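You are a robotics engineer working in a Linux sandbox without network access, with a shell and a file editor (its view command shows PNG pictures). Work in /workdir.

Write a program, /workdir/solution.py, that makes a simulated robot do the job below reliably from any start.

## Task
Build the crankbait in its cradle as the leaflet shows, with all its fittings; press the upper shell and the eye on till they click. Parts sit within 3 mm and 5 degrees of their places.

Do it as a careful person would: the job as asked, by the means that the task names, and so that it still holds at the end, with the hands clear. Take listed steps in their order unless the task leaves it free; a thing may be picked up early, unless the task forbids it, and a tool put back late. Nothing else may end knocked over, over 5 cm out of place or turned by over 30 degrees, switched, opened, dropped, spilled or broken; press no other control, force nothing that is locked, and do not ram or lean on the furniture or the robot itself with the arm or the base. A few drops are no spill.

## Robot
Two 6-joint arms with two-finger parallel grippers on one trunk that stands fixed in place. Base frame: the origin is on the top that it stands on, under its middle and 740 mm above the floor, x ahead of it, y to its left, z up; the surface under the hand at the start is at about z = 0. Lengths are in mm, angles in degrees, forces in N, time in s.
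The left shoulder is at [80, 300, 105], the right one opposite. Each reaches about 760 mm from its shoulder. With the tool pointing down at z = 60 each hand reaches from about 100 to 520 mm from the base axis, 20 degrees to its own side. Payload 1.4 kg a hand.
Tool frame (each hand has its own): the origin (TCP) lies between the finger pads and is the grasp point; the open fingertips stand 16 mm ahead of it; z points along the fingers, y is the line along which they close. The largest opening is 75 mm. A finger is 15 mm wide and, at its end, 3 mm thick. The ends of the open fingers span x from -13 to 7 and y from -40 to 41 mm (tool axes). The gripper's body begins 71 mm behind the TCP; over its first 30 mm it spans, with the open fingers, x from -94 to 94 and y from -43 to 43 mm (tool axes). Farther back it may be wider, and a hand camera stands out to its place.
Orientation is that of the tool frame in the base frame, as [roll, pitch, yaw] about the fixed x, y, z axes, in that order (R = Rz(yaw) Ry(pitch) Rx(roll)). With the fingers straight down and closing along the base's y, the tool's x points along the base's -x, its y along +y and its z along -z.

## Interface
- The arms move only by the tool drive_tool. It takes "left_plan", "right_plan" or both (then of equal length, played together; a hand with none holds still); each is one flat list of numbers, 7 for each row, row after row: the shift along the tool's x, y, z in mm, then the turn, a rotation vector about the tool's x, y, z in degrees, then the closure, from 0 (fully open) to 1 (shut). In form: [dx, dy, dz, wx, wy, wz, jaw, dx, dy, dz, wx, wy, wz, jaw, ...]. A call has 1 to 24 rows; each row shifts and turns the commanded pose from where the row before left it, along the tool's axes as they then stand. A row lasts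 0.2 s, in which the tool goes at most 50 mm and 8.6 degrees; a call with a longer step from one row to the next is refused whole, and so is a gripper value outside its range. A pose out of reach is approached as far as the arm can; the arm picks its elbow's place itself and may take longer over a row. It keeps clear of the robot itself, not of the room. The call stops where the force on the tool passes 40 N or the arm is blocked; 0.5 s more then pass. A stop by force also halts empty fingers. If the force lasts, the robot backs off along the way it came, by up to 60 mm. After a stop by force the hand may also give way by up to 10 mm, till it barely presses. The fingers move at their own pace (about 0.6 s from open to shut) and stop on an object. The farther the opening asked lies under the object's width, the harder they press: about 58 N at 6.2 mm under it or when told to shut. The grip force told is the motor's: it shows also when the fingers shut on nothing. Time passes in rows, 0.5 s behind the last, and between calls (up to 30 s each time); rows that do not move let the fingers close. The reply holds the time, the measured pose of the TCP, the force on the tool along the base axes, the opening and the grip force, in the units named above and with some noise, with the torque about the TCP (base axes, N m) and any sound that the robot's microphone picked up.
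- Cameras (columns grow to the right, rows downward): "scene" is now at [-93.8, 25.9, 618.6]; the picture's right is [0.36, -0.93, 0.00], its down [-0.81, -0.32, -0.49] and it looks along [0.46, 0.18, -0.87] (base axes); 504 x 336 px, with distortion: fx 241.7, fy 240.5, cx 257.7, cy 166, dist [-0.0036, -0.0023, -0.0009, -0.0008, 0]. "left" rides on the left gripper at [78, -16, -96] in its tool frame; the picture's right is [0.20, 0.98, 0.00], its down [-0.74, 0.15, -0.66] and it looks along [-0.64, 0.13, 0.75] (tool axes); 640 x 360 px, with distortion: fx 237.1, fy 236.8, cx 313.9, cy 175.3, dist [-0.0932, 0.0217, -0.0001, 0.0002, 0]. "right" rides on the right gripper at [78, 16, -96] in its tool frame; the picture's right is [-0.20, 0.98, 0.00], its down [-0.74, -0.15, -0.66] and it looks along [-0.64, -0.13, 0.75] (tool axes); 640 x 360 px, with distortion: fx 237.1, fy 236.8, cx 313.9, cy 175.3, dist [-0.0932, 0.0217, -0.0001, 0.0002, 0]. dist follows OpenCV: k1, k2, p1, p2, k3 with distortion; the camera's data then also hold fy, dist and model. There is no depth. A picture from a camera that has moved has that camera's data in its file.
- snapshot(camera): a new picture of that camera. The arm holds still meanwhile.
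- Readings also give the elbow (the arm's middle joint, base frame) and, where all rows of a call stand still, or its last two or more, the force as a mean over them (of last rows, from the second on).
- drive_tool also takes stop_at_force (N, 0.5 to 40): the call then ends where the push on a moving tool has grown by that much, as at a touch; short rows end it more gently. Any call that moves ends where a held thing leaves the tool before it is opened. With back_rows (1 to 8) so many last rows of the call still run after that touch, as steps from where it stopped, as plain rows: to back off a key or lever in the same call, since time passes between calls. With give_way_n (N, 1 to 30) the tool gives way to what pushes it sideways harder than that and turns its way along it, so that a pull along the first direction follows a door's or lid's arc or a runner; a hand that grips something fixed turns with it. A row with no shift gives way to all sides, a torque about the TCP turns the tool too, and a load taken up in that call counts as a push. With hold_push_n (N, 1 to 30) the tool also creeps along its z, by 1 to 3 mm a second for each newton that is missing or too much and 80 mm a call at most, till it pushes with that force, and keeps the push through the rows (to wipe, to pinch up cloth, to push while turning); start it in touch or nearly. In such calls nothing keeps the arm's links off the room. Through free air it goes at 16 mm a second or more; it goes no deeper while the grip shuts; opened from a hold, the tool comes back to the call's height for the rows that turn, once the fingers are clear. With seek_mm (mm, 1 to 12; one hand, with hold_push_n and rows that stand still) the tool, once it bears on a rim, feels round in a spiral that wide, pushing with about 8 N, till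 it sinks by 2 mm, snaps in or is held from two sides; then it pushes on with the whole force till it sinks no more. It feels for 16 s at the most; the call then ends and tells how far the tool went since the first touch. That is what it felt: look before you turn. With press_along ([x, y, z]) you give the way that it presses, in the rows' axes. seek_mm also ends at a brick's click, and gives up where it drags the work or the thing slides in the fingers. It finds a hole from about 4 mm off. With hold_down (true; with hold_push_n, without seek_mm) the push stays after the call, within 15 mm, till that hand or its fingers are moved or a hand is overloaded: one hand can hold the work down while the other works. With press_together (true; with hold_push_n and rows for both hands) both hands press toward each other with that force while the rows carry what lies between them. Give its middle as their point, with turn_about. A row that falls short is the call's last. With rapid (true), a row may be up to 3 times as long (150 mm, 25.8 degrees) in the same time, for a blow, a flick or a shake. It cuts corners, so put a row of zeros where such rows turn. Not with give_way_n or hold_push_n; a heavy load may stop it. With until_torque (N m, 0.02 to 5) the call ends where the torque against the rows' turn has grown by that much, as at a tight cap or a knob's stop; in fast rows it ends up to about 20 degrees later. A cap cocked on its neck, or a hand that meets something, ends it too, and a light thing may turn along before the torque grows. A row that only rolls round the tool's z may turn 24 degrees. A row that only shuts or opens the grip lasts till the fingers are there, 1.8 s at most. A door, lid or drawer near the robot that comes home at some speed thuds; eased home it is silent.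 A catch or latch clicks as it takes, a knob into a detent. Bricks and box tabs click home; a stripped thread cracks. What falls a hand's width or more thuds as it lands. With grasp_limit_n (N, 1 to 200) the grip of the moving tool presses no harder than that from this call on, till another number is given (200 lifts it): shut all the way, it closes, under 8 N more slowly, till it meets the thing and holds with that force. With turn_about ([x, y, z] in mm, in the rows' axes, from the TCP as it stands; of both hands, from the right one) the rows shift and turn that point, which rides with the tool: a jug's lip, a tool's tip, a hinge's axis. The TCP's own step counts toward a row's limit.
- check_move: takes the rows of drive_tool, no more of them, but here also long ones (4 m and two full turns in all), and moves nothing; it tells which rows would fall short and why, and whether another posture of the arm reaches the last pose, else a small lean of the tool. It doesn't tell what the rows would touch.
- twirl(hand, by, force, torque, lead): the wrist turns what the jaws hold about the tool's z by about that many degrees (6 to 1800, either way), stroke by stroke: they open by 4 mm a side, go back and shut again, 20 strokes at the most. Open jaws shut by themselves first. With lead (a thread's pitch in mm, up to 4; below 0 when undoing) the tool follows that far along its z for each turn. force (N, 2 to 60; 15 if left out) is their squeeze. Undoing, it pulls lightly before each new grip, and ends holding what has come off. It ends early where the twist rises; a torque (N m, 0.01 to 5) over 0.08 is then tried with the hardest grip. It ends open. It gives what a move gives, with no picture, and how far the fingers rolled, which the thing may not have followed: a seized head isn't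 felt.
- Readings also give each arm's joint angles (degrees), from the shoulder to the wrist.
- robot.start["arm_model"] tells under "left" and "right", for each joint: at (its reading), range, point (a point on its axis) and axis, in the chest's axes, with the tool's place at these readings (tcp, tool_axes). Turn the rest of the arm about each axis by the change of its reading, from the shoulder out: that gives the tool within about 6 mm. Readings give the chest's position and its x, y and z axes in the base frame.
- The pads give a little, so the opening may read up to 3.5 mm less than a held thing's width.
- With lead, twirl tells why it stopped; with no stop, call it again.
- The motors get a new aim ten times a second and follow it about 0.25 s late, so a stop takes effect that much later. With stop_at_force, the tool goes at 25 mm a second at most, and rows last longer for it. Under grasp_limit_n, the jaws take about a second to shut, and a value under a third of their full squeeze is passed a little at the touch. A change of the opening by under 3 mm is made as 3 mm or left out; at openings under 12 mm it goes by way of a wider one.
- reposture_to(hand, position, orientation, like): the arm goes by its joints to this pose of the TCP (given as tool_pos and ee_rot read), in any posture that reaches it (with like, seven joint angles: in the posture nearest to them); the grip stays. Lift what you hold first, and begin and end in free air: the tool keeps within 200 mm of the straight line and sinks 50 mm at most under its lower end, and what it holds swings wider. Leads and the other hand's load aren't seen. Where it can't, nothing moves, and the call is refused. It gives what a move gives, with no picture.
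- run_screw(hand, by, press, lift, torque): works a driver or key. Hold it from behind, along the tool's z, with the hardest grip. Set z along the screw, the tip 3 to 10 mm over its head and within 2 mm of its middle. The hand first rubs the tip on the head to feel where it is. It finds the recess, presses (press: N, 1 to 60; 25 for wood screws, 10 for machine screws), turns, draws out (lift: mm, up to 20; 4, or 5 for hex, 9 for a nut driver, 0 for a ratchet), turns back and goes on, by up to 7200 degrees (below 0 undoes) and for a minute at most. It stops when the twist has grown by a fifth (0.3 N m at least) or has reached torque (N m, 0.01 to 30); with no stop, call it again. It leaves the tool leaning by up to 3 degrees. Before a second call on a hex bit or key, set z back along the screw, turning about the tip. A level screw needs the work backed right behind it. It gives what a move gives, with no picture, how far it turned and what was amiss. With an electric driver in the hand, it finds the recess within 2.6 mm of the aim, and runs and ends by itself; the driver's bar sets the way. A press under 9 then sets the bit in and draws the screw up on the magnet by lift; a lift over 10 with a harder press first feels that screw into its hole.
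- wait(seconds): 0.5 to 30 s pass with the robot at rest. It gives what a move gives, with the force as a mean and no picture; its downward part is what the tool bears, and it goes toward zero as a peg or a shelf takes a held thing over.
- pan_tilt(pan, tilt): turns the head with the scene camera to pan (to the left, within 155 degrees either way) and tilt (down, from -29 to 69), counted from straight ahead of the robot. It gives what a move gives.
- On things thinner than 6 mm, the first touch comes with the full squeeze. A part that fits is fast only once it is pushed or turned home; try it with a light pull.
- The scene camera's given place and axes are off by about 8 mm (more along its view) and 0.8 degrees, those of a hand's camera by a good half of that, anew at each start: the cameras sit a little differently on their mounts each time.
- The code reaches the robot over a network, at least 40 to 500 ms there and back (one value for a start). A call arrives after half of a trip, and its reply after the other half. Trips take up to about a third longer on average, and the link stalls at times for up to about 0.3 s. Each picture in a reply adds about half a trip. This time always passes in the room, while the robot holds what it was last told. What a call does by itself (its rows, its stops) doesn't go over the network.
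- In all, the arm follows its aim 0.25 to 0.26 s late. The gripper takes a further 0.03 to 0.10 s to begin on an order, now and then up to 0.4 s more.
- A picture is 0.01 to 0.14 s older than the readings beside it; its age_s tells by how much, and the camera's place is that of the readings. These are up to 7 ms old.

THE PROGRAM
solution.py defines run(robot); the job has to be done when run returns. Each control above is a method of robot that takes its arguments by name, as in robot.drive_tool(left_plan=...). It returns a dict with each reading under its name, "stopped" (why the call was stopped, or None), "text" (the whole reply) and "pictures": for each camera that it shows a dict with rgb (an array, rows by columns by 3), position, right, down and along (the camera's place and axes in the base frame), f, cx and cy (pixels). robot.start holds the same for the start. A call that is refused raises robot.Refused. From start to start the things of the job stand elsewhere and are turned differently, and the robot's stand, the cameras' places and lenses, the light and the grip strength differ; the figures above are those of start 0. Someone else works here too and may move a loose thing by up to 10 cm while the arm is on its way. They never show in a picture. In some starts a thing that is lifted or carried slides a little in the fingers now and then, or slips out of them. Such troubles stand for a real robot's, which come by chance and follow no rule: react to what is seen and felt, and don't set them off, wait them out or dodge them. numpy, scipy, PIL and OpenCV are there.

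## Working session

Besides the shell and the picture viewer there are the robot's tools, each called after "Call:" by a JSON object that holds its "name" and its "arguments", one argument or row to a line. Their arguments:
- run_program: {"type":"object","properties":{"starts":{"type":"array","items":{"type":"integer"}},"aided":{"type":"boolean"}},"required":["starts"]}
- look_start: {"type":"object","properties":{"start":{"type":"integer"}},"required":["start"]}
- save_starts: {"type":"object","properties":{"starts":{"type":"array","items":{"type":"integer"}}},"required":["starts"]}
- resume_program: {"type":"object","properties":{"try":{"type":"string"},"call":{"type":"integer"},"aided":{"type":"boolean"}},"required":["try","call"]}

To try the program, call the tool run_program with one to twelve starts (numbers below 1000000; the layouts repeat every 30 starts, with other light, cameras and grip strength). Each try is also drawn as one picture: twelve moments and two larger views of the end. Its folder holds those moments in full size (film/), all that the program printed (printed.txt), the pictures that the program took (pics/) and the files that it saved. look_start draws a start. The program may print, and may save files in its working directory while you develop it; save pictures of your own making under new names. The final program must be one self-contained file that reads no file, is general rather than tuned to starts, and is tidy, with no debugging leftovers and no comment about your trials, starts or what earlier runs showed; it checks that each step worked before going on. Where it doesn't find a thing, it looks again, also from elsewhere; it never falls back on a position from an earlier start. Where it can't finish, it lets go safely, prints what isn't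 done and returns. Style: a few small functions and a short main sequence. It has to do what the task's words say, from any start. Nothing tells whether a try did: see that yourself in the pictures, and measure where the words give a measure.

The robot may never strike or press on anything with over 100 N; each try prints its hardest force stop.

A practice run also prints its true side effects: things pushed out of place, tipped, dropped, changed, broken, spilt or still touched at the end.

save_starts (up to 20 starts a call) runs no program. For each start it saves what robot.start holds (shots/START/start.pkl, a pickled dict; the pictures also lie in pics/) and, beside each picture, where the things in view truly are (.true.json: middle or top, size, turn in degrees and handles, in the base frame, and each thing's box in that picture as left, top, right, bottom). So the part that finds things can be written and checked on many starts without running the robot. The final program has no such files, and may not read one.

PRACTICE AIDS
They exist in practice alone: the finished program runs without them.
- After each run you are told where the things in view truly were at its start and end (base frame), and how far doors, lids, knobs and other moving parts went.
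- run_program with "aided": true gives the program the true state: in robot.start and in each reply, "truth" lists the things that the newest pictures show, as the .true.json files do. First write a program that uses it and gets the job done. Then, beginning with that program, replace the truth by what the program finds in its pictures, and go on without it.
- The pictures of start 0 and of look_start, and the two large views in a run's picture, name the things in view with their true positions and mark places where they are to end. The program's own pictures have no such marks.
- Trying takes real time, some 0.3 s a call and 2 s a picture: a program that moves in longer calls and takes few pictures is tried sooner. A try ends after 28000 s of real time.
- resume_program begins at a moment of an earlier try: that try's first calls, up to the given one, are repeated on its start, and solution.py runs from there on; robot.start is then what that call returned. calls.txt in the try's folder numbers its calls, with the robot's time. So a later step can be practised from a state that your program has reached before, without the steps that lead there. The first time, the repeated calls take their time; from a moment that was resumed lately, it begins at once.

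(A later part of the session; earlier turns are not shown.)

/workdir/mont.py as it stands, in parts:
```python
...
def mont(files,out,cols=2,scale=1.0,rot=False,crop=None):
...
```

View /workdir/v/a.png

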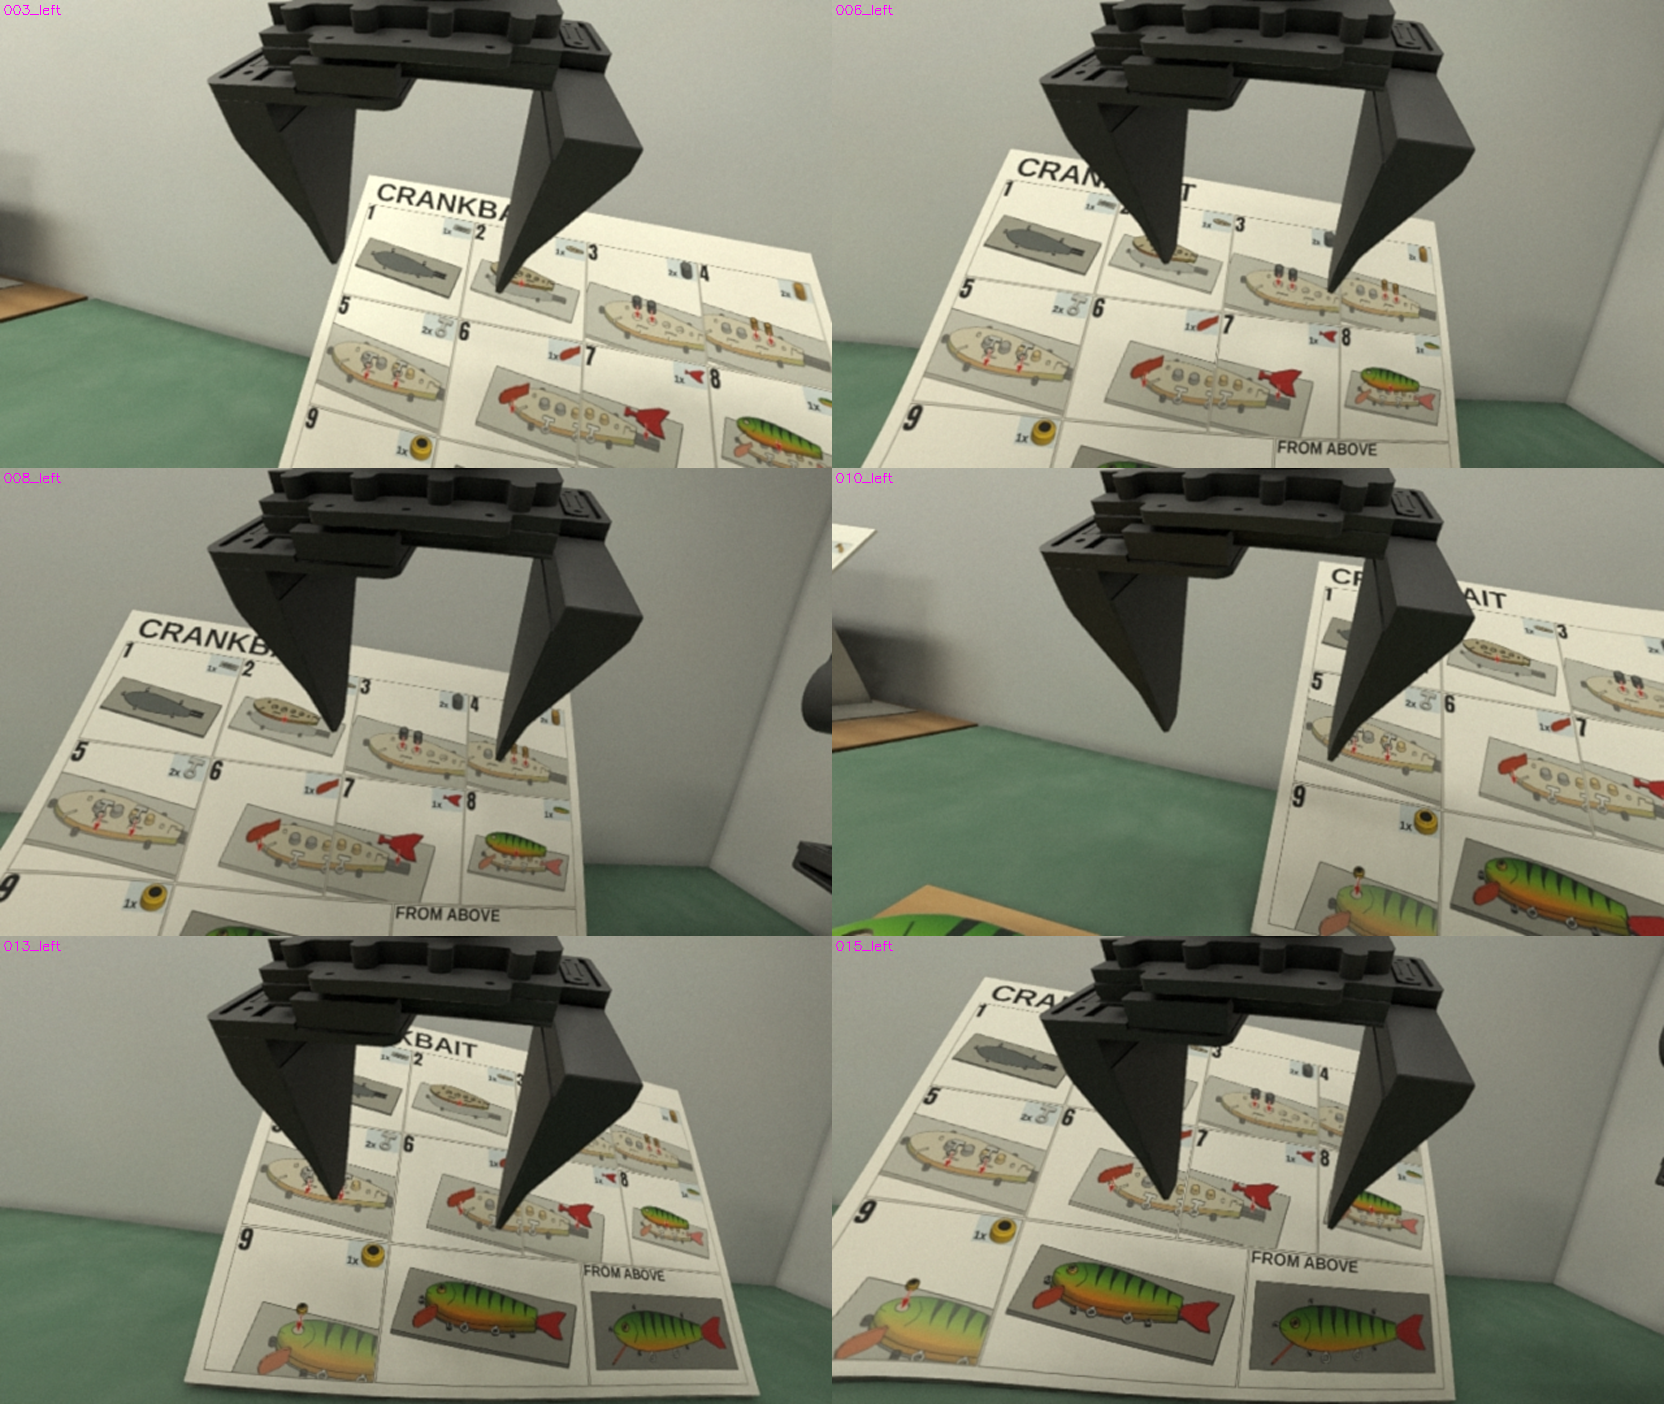

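View /workdir/v/c.png

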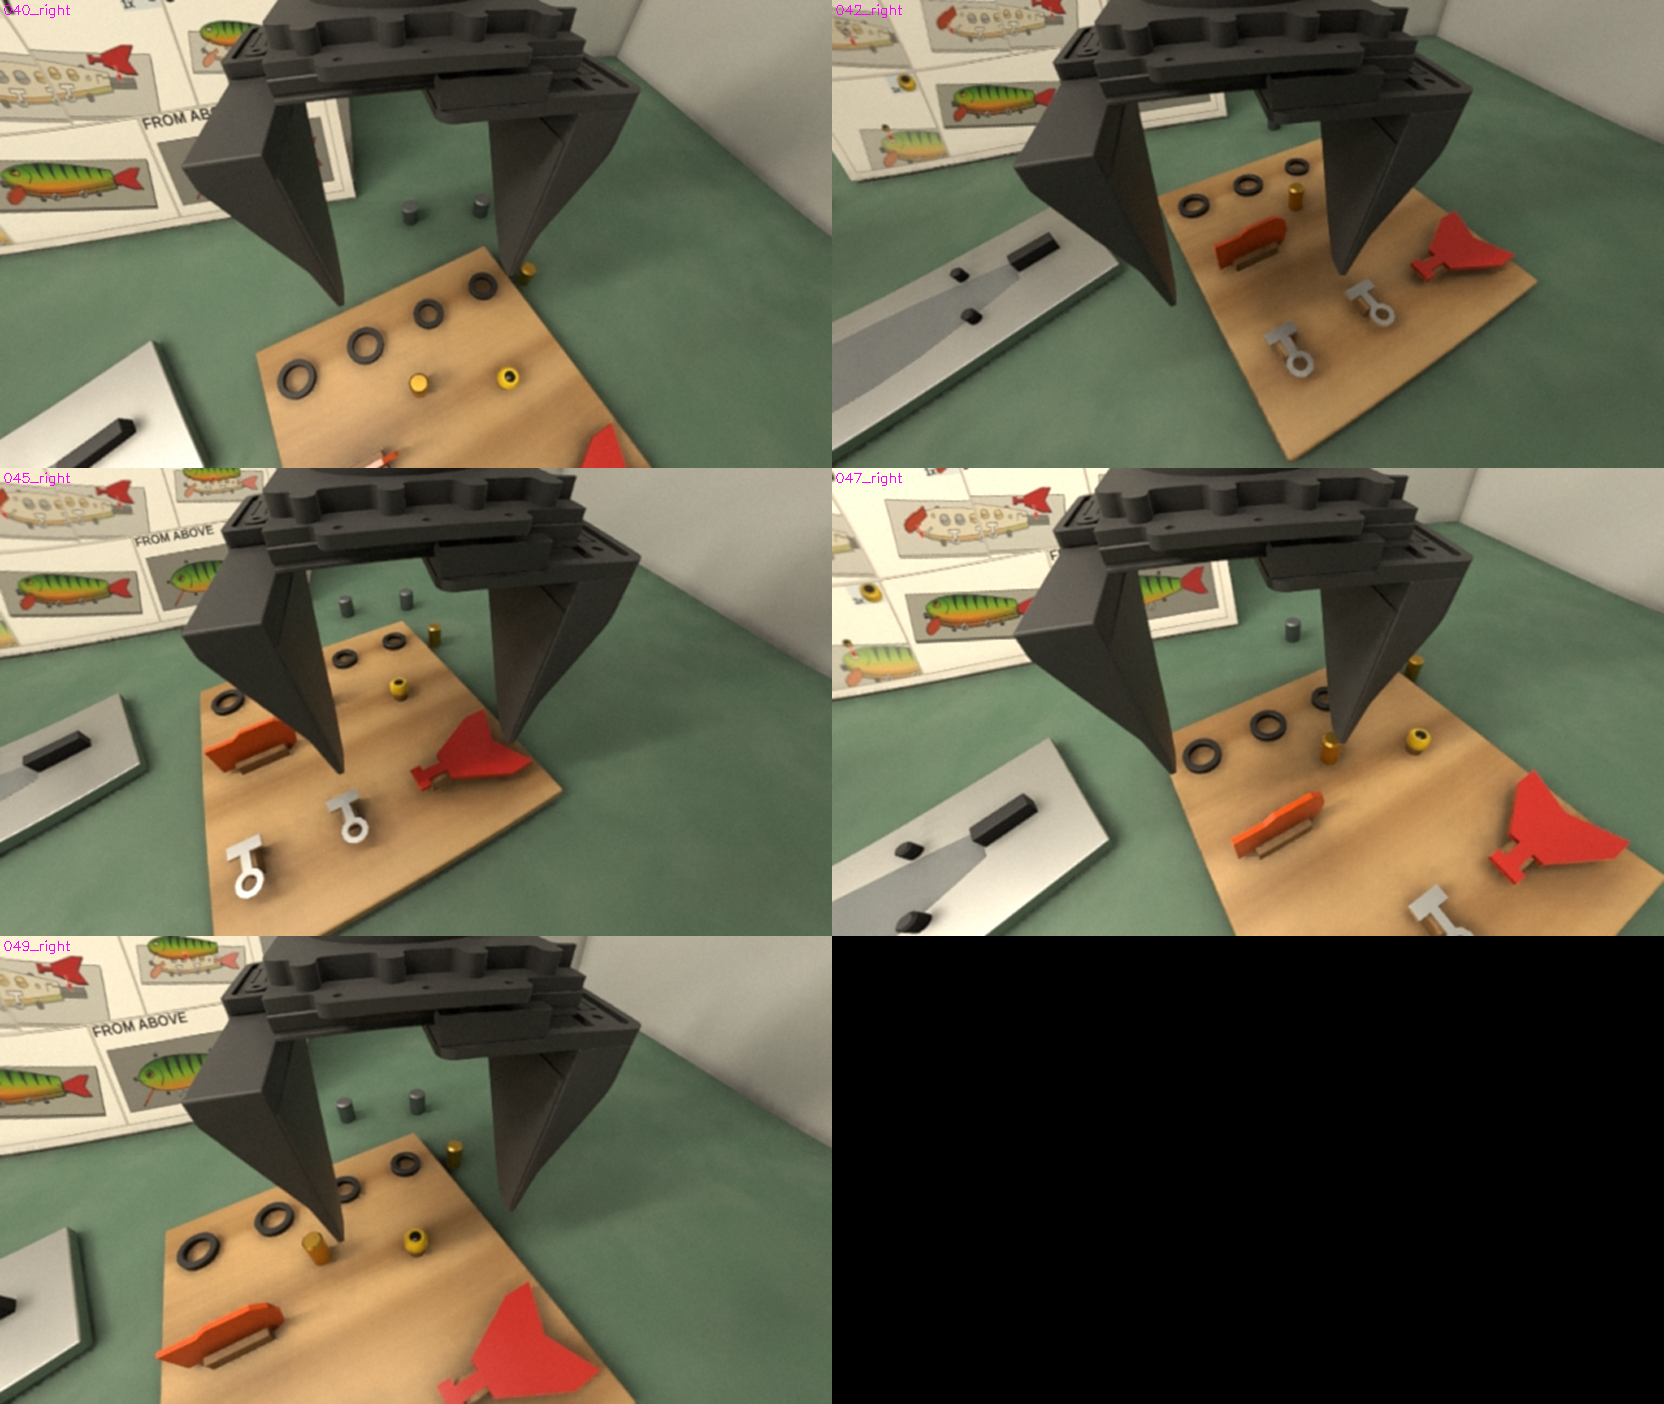

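```bash
cd /workdir
cat > base1.py <<'E'
import numpy as np, cv2, pickle, time, os
from scipy.spatial.transform import Rotation as Rot
def rot(axis, deg): return Rot.from_euler(axis, deg, degrees=True).as_matrix()
def rpy(a): return Rot.from_euler('xyz', a, degrees=True).as_matrix()
def down(yaw=0, pitch=0, roll=0): return rot('z',yaw)@rot('y',-pitch)@rot('x',roll)@np.diag([-1., 1, -1])
class Kin:
    def __init__(s, m, chest=(0,0,105)):
        k=[0,1,3,4,5,6]
        s.at=np.array(m['at'])[k]; s.rng=np.array(m['range'])[k]; s.pt=np.array(m['point'])[k]+chest; s.ax=np.array(m['axis'])[k]
        s.ax/=np.linalg.norm(s.ax,axis=1)[:,None]
        s.tcp=np.array(m['tcp'])+chest; u,_,vt=np.linalg.svd(np.array(m['tool_axes']).T); s.R0=u@vt
    def fk(s,q):
        R=np.eye(3); t=np.zeros(3); A=[];P=[]
        for i in range(6):
            A.append(R@s.ax[i]); P.append(R@s.pt[i]+t)
            Ri=cv2.Rodrigues(s.ax[i]*np.radians(q[i]-s.at[i]))[0]
            t=R@(s.pt[i]-Ri@s.pt[i])+t; R=R@Ri
        return R@s.tcp+t, R@s.R0, np.array(A), np.array(P)
    def ik(s,p,R,q0=None):
        q=np.array(s.at if q0 is None else q0,float)
        for it in range(60):
            pp,RR,A,P=s.fk(q)
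            e=np.r_[p-pp,200*cv2.Rodrigues(R@RR.T)[0].ravel()]
            if np.abs(e).max()<0.005: break
            J=np.vstack([np.cross(A,pp-P).T,200*A.T])
            d=np.degrees(np.linalg.solve(J.T@J+50*np.eye(6),J.T@e))
            q+=d*min(1,20/np.abs(d).max())
        return q, (np.min(np.minimum(q-s.rng[:,0],s.rng[:,1]-q)) if np.abs(e).max()<0.5 else -99)
LOG=[]
class Arm:
    def __init__(s, robot, side):
        s.robot, s.side = robot, side; s.K=Kin(robot.start['arm_model'][side])
        s.read(robot.start); s.cp, s.cR = s.p.copy(), s.R.copy(); s.jaw = 0.; s.cq=s.q.copy()
    def read(s, r):
        s.r = r; s.p = np.array(r[s.side+'_tool_pos']); s.R = rpy(r[s.side+'_ee_rot']); s.q=np.array(r[s.side+'_joint angles'])[[0,1,3,4,5,6]]
    def play(s, poses, quiet=False, **kw):
        rows=[]
        for p,R in poses:
            rows.append([*(s.cR.T@(p-s.cp)), *np.degrees(cv2.Rodrigues(s.cR.T@R)[0].ravel()), s.jaw]); s.cp,s.cR=p,R
        for k in range(0, len(rows), 24):
            r = s.robot.drive_tool(**{s.side+'_plan': [float(x) for row in rows[k:k+24] for x in row]}, **kw)
        s.read(r); s.cq=s.K.ik(s.cp,s.cR,s.cq)[0]
        LOG.append(('move',s.side,s.cp,s.cR,s.cq,{k:v for k,v in r.items() if k!='truth'}))
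        if not quiet: print(s.side, s.cp.round(1), 'err', (s.p - s.cp).round(1), (s.q-s.cq).round(1), r['stopped'], 't', r['clock'])
        return r
    def go(s, p, R, jaw=None, **kw):
        if jaw is not None: s.jaw = jaw
        p=np.array(p,float); q,m=s.K.ik(p,R,s.cq)
        if m<1: print('unreachable',p,m); return None
        n=1
        while True:
            poses=[s.K.fk(s.cq+(q-s.cq)*k/n)[:2] for k in range(n+1)]
            if all(np.linalg.norm(a[0]-b[0])<40 and np.linalg.norm(cv2.Rodrigues(a[1].T@b[1])[0])<.14 for a,b in zip(poses,poses[1:])): break
            n+=1
        return s.play(poses[1:],**kw)
    def line(s,p,R=None,jaw=None,step=20,**kw):
        if jaw is not None: s.jaw = jaw
        R=s.cR if R is None else R; p=np.array(p,float); rv=cv2.Rodrigues(s.cR.T@R)[0].ravel()
        n=int(max(1,np.ceil(np.linalg.norm(p-s.cp)/step),np.ceil(np.linalg.norm(rv)/.13)))
        return s.play([(s.cp+(p-s.cp)*k/n,s.cR@cv2.Rodrigues(rv*k/n)[0]) for k in range(1,n+1)],**kw)
    def view(s,target,R,dist,up=0.,side=0.):
        sg=1 if s.side=='left' else -1
        c=np.array([78,-16*sg,-96.]); al=np.array([-.64,.13*sg,.75]); dn=np.array([-.74,.15*sg,-.66]); rt=np.cross(dn,al)
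        d=al-up*dn+side*rt; d/=np.linalg.norm(d)
        return s.go(np.array(target)-R@(c+dist*d),R,quiet=True)
    def snap(s, tag=''):
        r = s.robot.snapshot(camera=s.side)
        LOG.append(('snap',s.side,tag, r, {k:v for k,v in s.r.items() if k!='truth'})); return r
def dump():
    pickle.dump(LOG, open('log.pkl', 'wb'))
E
cat base1.py > solution.py; cat >> solution.py <<'E'
def run(robot):
    L, Rr = Arm(robot,'left'), Arm(robot,'right')
    T = {t['name']: t for t in robot.start['truth']}
    def orbit(A,name,c,views,tag):
        for yaw,pitch,dist,up,off in views:
            if A.view(np.array(c)+[*off,0],down(yaw,pitch),dist,up): A.snap(tag)
    L.go([330,300,130],down())
    c=T['lower lure shell']['centre']; c=[c[0],c[1],19]
    orbit(L,0,c,[(23,-25,150,.3,(0,0)),(-20,-20,145,.3,(0,0)),(60,-20,145,.3,(0,0)),(-67,-20,150,.2,(0,0)),(100,-20,150,.2,(0,0)),(23,0,135,.4,(20,-40)),(23,0,135,.4,(-20,40)),(23,20,150,.3,(0,0))],'lower')
    L.go([330,300,130],down())
    c=T['upper lure shell']['centre']; c=[c[0],c[1],25]
    orbit(L,0,c,[(0,-10,160,.4,(0,0)),(-40,-15,160,.3,(0,0)),(40,-15,160,.3,(0,0)),(90,-20,160,.3,(0,0)),(-90,-20,160,.3,(0,0)),(0,25,160,.2,(0,0))],'upper')
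    L.go([330,200,130],down())
    c=T['lure cradle']['centre']; c=[c[0],c[1],10]
    orbit(L,0,c,[(33,-25,190,.3,(0,0)),(0,-20,170,.3,(0,0)),(-57,-10,180,.3,(0,0)),(-110,-20,170,.3,(0,0)),(-147,-20,170,.3,(0,0)),(33,0,150,.3,(25,-40)),(33,0,150,.3,(-25,40)),(0,20,170,.2,(0,0))],'cradle')
    L.go([330,140,80],down(-30))
    for ax in range(3):
        for d in [1]*8+[-1]*14+[1]*6:
            L.line(L.cp+np.eye(3)[ax]*d,quiet=True); print(ax,d,(L.p-L.cp).round(1),(L.q-L.cq).round(1),L.r['left_contact_force'])
    L.go([330,300,130],down())
    for j in (0.2,0.5,0.8,1):
        L.line(L.cp,jaw=j,quiet=True); L.line(L.cp,quiet=True); L.snap('jaw'); print(L.r['left_opening'])
    for t in robot.start['truth']:
        if t['name'] in ('tail fin','diving lip','lure eye','hook hanger'):
            Rr.go([300,-250,130],down(),quiet=True)
            orbit(Rr,0,t['centre'],[(17,-20,145,.2,(0,0)),(-40,-10,140,.3,(0,0)),(90,-10,140,.3,(0,0)),(17,25,150,.2,(0,0))],t['name'])
    dump()
E
```

```text
(no output)
```

Call:
{"name": "run_program", "arguments": {
  "starts": [9],
  "aided": true
}}

```text
start 9: the program ran to its end; ended at 222 s after 176 calls; force stops 0; side effects: none; picture: runs/006_start9/film.png
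truly, at the start (base frame, mm): lure cradle middle [290.0, 66.0, 11.0], turned -57.0 degrees; lower lure shell middle [236.0, 297.0, 10.0], turned 113.0 degrees; ballast weight middle [475.0, -212.0, 10.0], turned -122.0 degrees; rattle capsule middle [398.0, -287.0, 10.0], turned 119.0 degrees; hook hanger middle [228.0, -161.0, 23.0], turned -73.0 degrees; ballast weight middle [470.0, -274.0, 10.0], turned -154.0 degrees; rattle capsule middle [336.0, -194.0, 22.0], turned 28.0 degrees; hook hanger middle [243.0, -208.0, 23.0], turned -73.0 degrees; diving lip middle [298.0, -155.0, 26.0], turned -73.0 degrees; tail fin middle [264.0, -272.0, 23.0], turned -73.0 degrees; upper lure shell middle [427.0, 348.0, 25.0], turned -88.0 degrees; lure eye middle [330.0, -246.0, 22.0], turned -73.0 degrees; lure shell board middle [377.0, 345.0, 9.0], turned -87.0 degrees; lure fittings board middle [307.0, -206.0, 11.0], turned -73.0 degrees; blue t-shirt middle [354.0, 587.0, 30.0], its own corners (two of the hem, then the upper outer ends) [[388.0, 700.0, 3.0], [296.0, 592.0, 2.0], [311.0, 578.0, 14.0], [429.0, 626.0, 1.0]], the middle of its top edge [325.0, 524.0, 5.0], 19% lying open; leaflet middle [606.0, 44.0, 133.0], turned -90.0 degrees
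truly, at the end (base frame, mm): lure cradle middle [290.0, 66.0, 11.0], turned -57.0 degrees; lower lure shell middle [236.0, 297.0, 10.0], turned 113.0 degrees; ballast weight middle [475.0, -212.0, 10.0], turned -122.0 degrees; rattle capsule middle [398.0, -287.0, 10.0], turned 119.0 degrees; hook hanger middle [228.0, -161.0, 23.0], turned -73.0 degrees; rattle capsule middle [343.0, -218.0, 22.0], turned -4.0 degrees; hook hanger middle [243.0, -208.0, 23.0], turned -73.0 degrees; diving lip middle [298.0, -155.0, 26.0], turned -73.0 degrees; tail fin middle [264.0, -272.0, 23.0], turned -73.0 degrees; upper lure shell middle [427.0, 348.0, 25.0], turned -88.0 degrees; lure eye middle [330.0, -246.0, 22.0], turned -73.0 degrees; lure fittings board middle [307.0, -206.0, 11.0], turned -73.0 degrees; lure shell board middle [377.0, 345.0, 9.0], turned -87.0 degrees; blue t-shirt middle [354.0, 587.0, 30.0], its own corners (two of the hem, then the upper outer ends) [[388.0, 700.0, 3.0], [296.0, 592.0, 2.0], [311.0, 578.0, 14.0], [429.0, 626.0, 1.0]], the middle of its top edge [325.0, 524.0, 5.0], 19% lying open; leaflet middle [606.0, 44.0, 133.0], turned -90.0 degrees
6, 1.9, -1.2]
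1 1 [-0.4  2.9  0.1] [-0.1 -0.5  0.8 -0.4  0.6 -0.2] [-2.3, 1.0, -0.8]
1 1 [-0.1  2.1  0. ] [ 0.1 -0.4  0.6 -0.3  0.6 -0.1] [-1.5, 1.1, -1.0]
1 1 [ 0.3  1.7 -0.1] [ 0.1 -0.3  0.5 -0.3  0.6  0. ] [-0.4, 0.8, -0.8]
1 1 [0.1 0.4 0. ] [ 0.3 -0.3  0.3 -0.2  0.6  0.1] [1.3, 0.2, -0.4]
1 1 [ 0.6  0.2 -0.1] [ 0.2 -0.   0.1 -0.2  0.6  0.3] [-0.6, -0.2, 0.1]
1 1 [ 0.6 -0.7 -0.1] [ 0.3 -0.  -0.  -0.3  0.6  0.4] [0.4, -1.6, 0.6]
2 1 [ 0.5 -0.6 -1.1] [ 0.3 -0.   0.2 -0.4  0.6  0.4] [0.0, -0.8, 0.8]
2 1 [ 0.4 -0.5 -2. ] [ 0.3  0.   0.4 -0.6  0.6  0.4] [0.6, 0.2, 0.0]
2 1 [ 0.1 -0.1 -2.9] [ 0.3  0.1  0.6 -0.6  0.6  0.4] [-0.7, 0.6, -2.4]
2 1 [-0.4  0.1 -3.7] [ 0.3  0.1  0.8 -0.7  0.6  0.4] [-1.0, 0.8, -0.7]
2 1 [ 0.   0.5 -3.8] [ 0.2  0.1  0.7 -0.7  0.6  0.3] [-1.1, 0.3, 0.0]
2 1 [-0.6  0.4 -4. ] [ 0.3  0.1  0.7 -0.7  0.6  0.3] [-0.8, 0.2, -1.5]
2 1 [ 0.   0.5 -4. ] [ 0.2  0.3  0.6 -0.6  0.6  0.3] [-2.8, 1.1, -1.1]
2 1 [-0.4  0.4 -4.5] [ 0.2  0.2  0.7 -0.7  0.6  0.3] [-1.3, 1.0, -0.9]
2 -1 [-0.1  0.4 -3.5] [ 0.2  0.2  0.5 -0.6  0.6  0.3] [-0.2, 0.2, -0.4]
2 -1 [ 0.1  0.3 -2.5] [ 0.2  0.1  0.4 -0.4  0.6  0.3] [1.1, -0.2, 0.0]
2 -1 [ 0.1  0.4 -1.6] [ 0.2  0.1  0.2 -0.2  0.6  0.3] [0.4, -0.3, -0.3]
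2 -1 [ 0.1  0.2 -0.5] [ 0.2  0.1 -0.  -0.   0.6  0.3] [-0.3, -0.5, 0.7]
2 -1 [0.1 0.2 0.4] [ 0.2  0.1 -0.2  0.2  0.6  0.3] [1.2, -1.3, 0.8]
2 -1 [0.3 0.1 1.3] [ 0.2  0.  -0.3  0.3  0.6  0.3] [0.7, -1.2, 1.3]
2 -1 [0.5 0.1 1.8] [ 0.2 -0.  -0.4  0.4  0.6  0.3] [0.2, -0.3, -0.4]
2 -1 [0.4 0.2 1.2] [ 0.2  0.1 -0.3  0.3  0.6  0.3] [0.6, -0.5, 1.3]
2 -1 [-0.2 -0.   1.5] [ 0.3 -0.1 -0.3  0.4  0.6  0.4] [2.5, -1.3, 1.1]
2 -1 [0.1 0.3 2. ] [ 0.2 -0.1 -0.4  0.5  0.6  0.3] [0.7, 0.4, 0.7]
2 -1 [-0.6  0.8  1.3] [ 0.2 -0.1 -0.2  0.3  0.6  0.3] [0.8, -0.5, 0.3]
2 -1 [-0.2  0.5  2.1] [ 0.2 -0.2 -0.3  0.4  0.6  0.3] [0.9, -0.8, 1.0]
2 -1 [0.1 0.4 2.2] [ 0.2 -0.2 -0.2  0.3  0.6  0.3] [1.5, -0.2, 1.0]
2 -1 [0.2 0.6 2. ] [ 0.2 -0.2 -0.2  0.3  0.6  0.3] [-0.2, -1.9, 1.4]
2 1 [0.1 0.6 1.1] [ 0.2 -0.2 -0.1  0.1  0.6  0.3] [0.3, -0.1, 0.1]
2 1 [0.  0.7 0.2] [ 0.1 -0.2  0.   0.   0.6  0.3] [-0.3, 0.3, -0.2]
2 1 [ 0.1  0.7 -0.7] [ 0.1 -0.1  0.3 -0.3  0.6  0.3] [1.1, -0.8, 0.3]
2 1 [-0.6  0.3 -1.9] [ 0.2  0.   0.4 -0.3  0.6  0.3] [-2.2, 1.4, -0.5]
2 1 [-0.4  0.5 -2.7] [ 0.2 -0.1  0.6 -0.5  0.6  0.3] [-1.6, 0.3, -0.9]
2 1 [-0.7  0.8 -3.4] [ 0.2 -0.   0.8 -0.7  0.6  0.3] [-1.0, 0.6, 0.3]
left [330. 300. 130.] err [ 4.   0.  -2.4] [ 0.3  0.4 -0.  -0.9  0.5  0.4] None t 139.2
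60.2
38.1
15.0
0.0
```

```bash
cd /workdir; grep -n unreach runs/006_start9/printed.txt; cat > ld.py <<'E'
import pickle,numpy as np,cv2
def snaps(run):
    L=pickle.load(open(f'runs/{run}/log.pkl','rb'))
    return [(e[2],e[1],e[3]['pictures'][e[1]],e[4],e[3].get('truth')) for e in L if e[0]=='snap']
def bgr(p): return np.ascontiguousarray(p['rgb'][...,::-1])
E
python3 -c "
from ld import *; from mont import *
S=snaps('006_start9'); print([s[0] for s in S])
mont([bgr(s[2]) for s in S if s[0]=='lower'][:8],'v/a.png',2,1.6,True,crop=(60,0,580,230))
"
```

```text
3:unreachable [462.88571718 353.56244264  74.71933275] -12.737177795523891
4:unreachable [448.88141484 333.44764072  69.67286162] -3.011522933839217
5:unreachable [445.13094406 367.02199631  69.67286162] -9.028489356155049
6:unreachable [429.91734838 318.08967115  67.22669   ] -164.97927455680372
8:unreachable [319.25084374  68.09968265  62.17136204] 0.8780856227413949
9:unreachable [327.79776203  38.76445756  50.7906662 ] -171.0832134798689
10:unreachable [277.79776203 118.76445756  50.7906662 ] -177.29582926293557
['lower', 'lower', 'lower', 'lower', 'lower', 'lower', 'lower', 'lower', 'upper', 'upper', 'cradle', 'cradle', 'cradle', 'cradle', 'cradle', 'jaw', 'jaw', 'jaw', 'jaw', 'hook hanger', 'hook hanger', 'hook hanger', 'hook hanger', 'hook hanger', 'hook hanger', 'hook hanger', 'hook hanger', 'diving lip', 'diving lip', 'diving lip', 'diving lip', 'tail fin', 'tail fin', 'tail fin', 'tail fin', 'lure eye', 'lure eye', 'lure eye', 'lure eye']
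```

View /workdir/v/a.png

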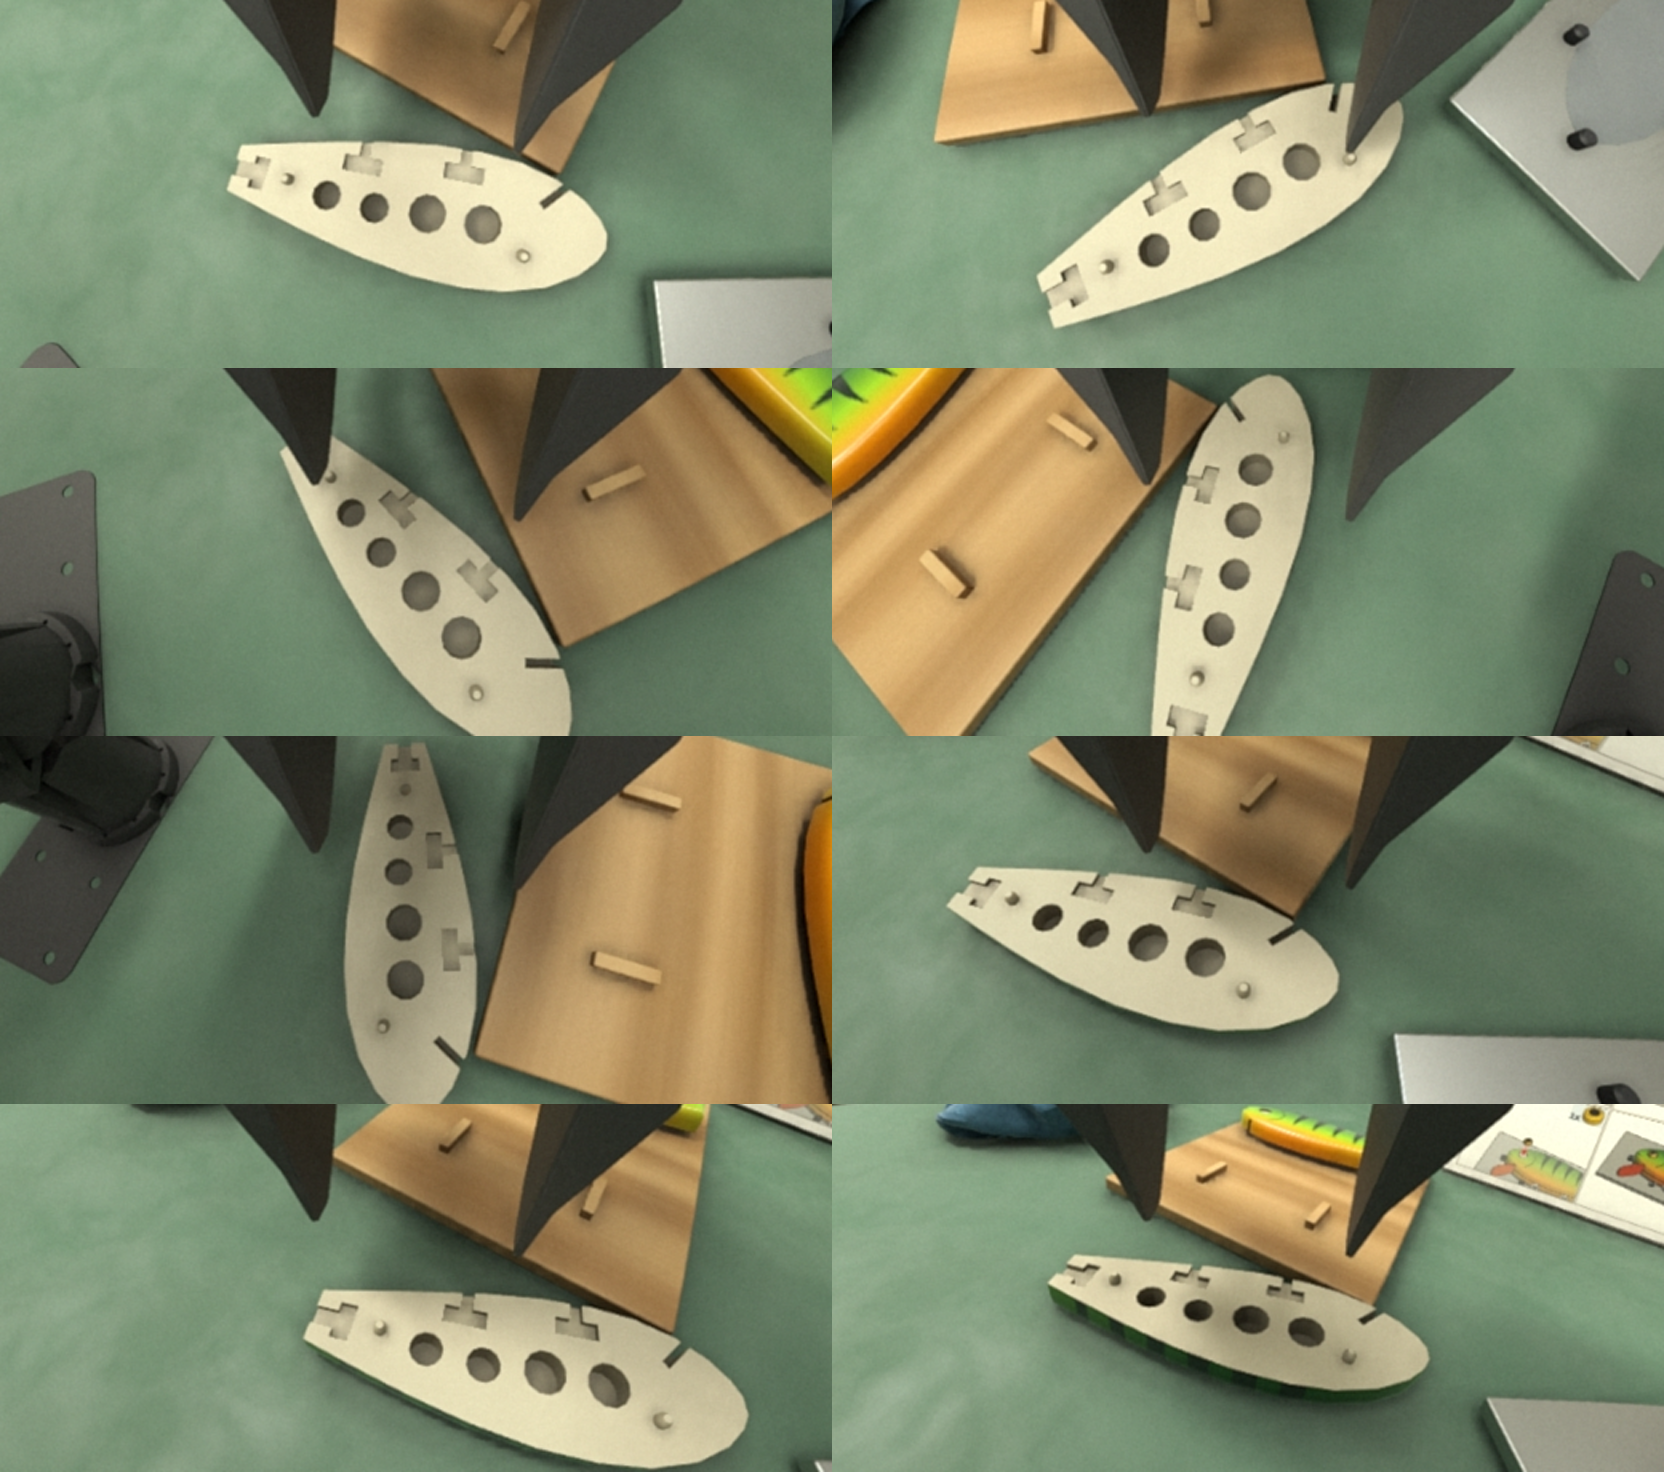

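```bash
cd /workdir; python3 -c "
from ld import *; from mont import *
S=snaps('006_start9')
mont([bgr(s[2]) for s in S if s[0] in('upper','cradle')][:7]+[bgr(S[18][2])],'v/a.png',2,1.2,True)
def crop(s):
    p=s[2]; T=[t for t in s[4] if t['name']==s[0] and 'box' in t]
    t=min(T,key=lambda t:abs((t['box'][0]+t['box'][2])/2-314)); b=t['box']; cx,cy=(b[0]+b[2])//2,(b[1]+b[3])//2
    return cv2.getRectSubPix(bgr(p),(130,100),(cx,cy))
mont([crop(s) for s in S[19:23]+S[27:]],'v/b.png',4,3,True)
"
```

```text
Traceback (most recent call last):
  File "<string>", line 9, in <module>
    mont([crop(s) for s in S[19:23]+S[27:]],'v/b.png',4,3,True)
          ~~~~^^^
  File "<string>", line 7, in crop
    t=min(T,key=lambda t:abs((t['box'][0]+t['box'][2])/2-314)); b=t['box']; cx,cy=(b[0]+b[2])//2,(b[1]+b[3])//2
ValueError: min() iterable argument is empty
```

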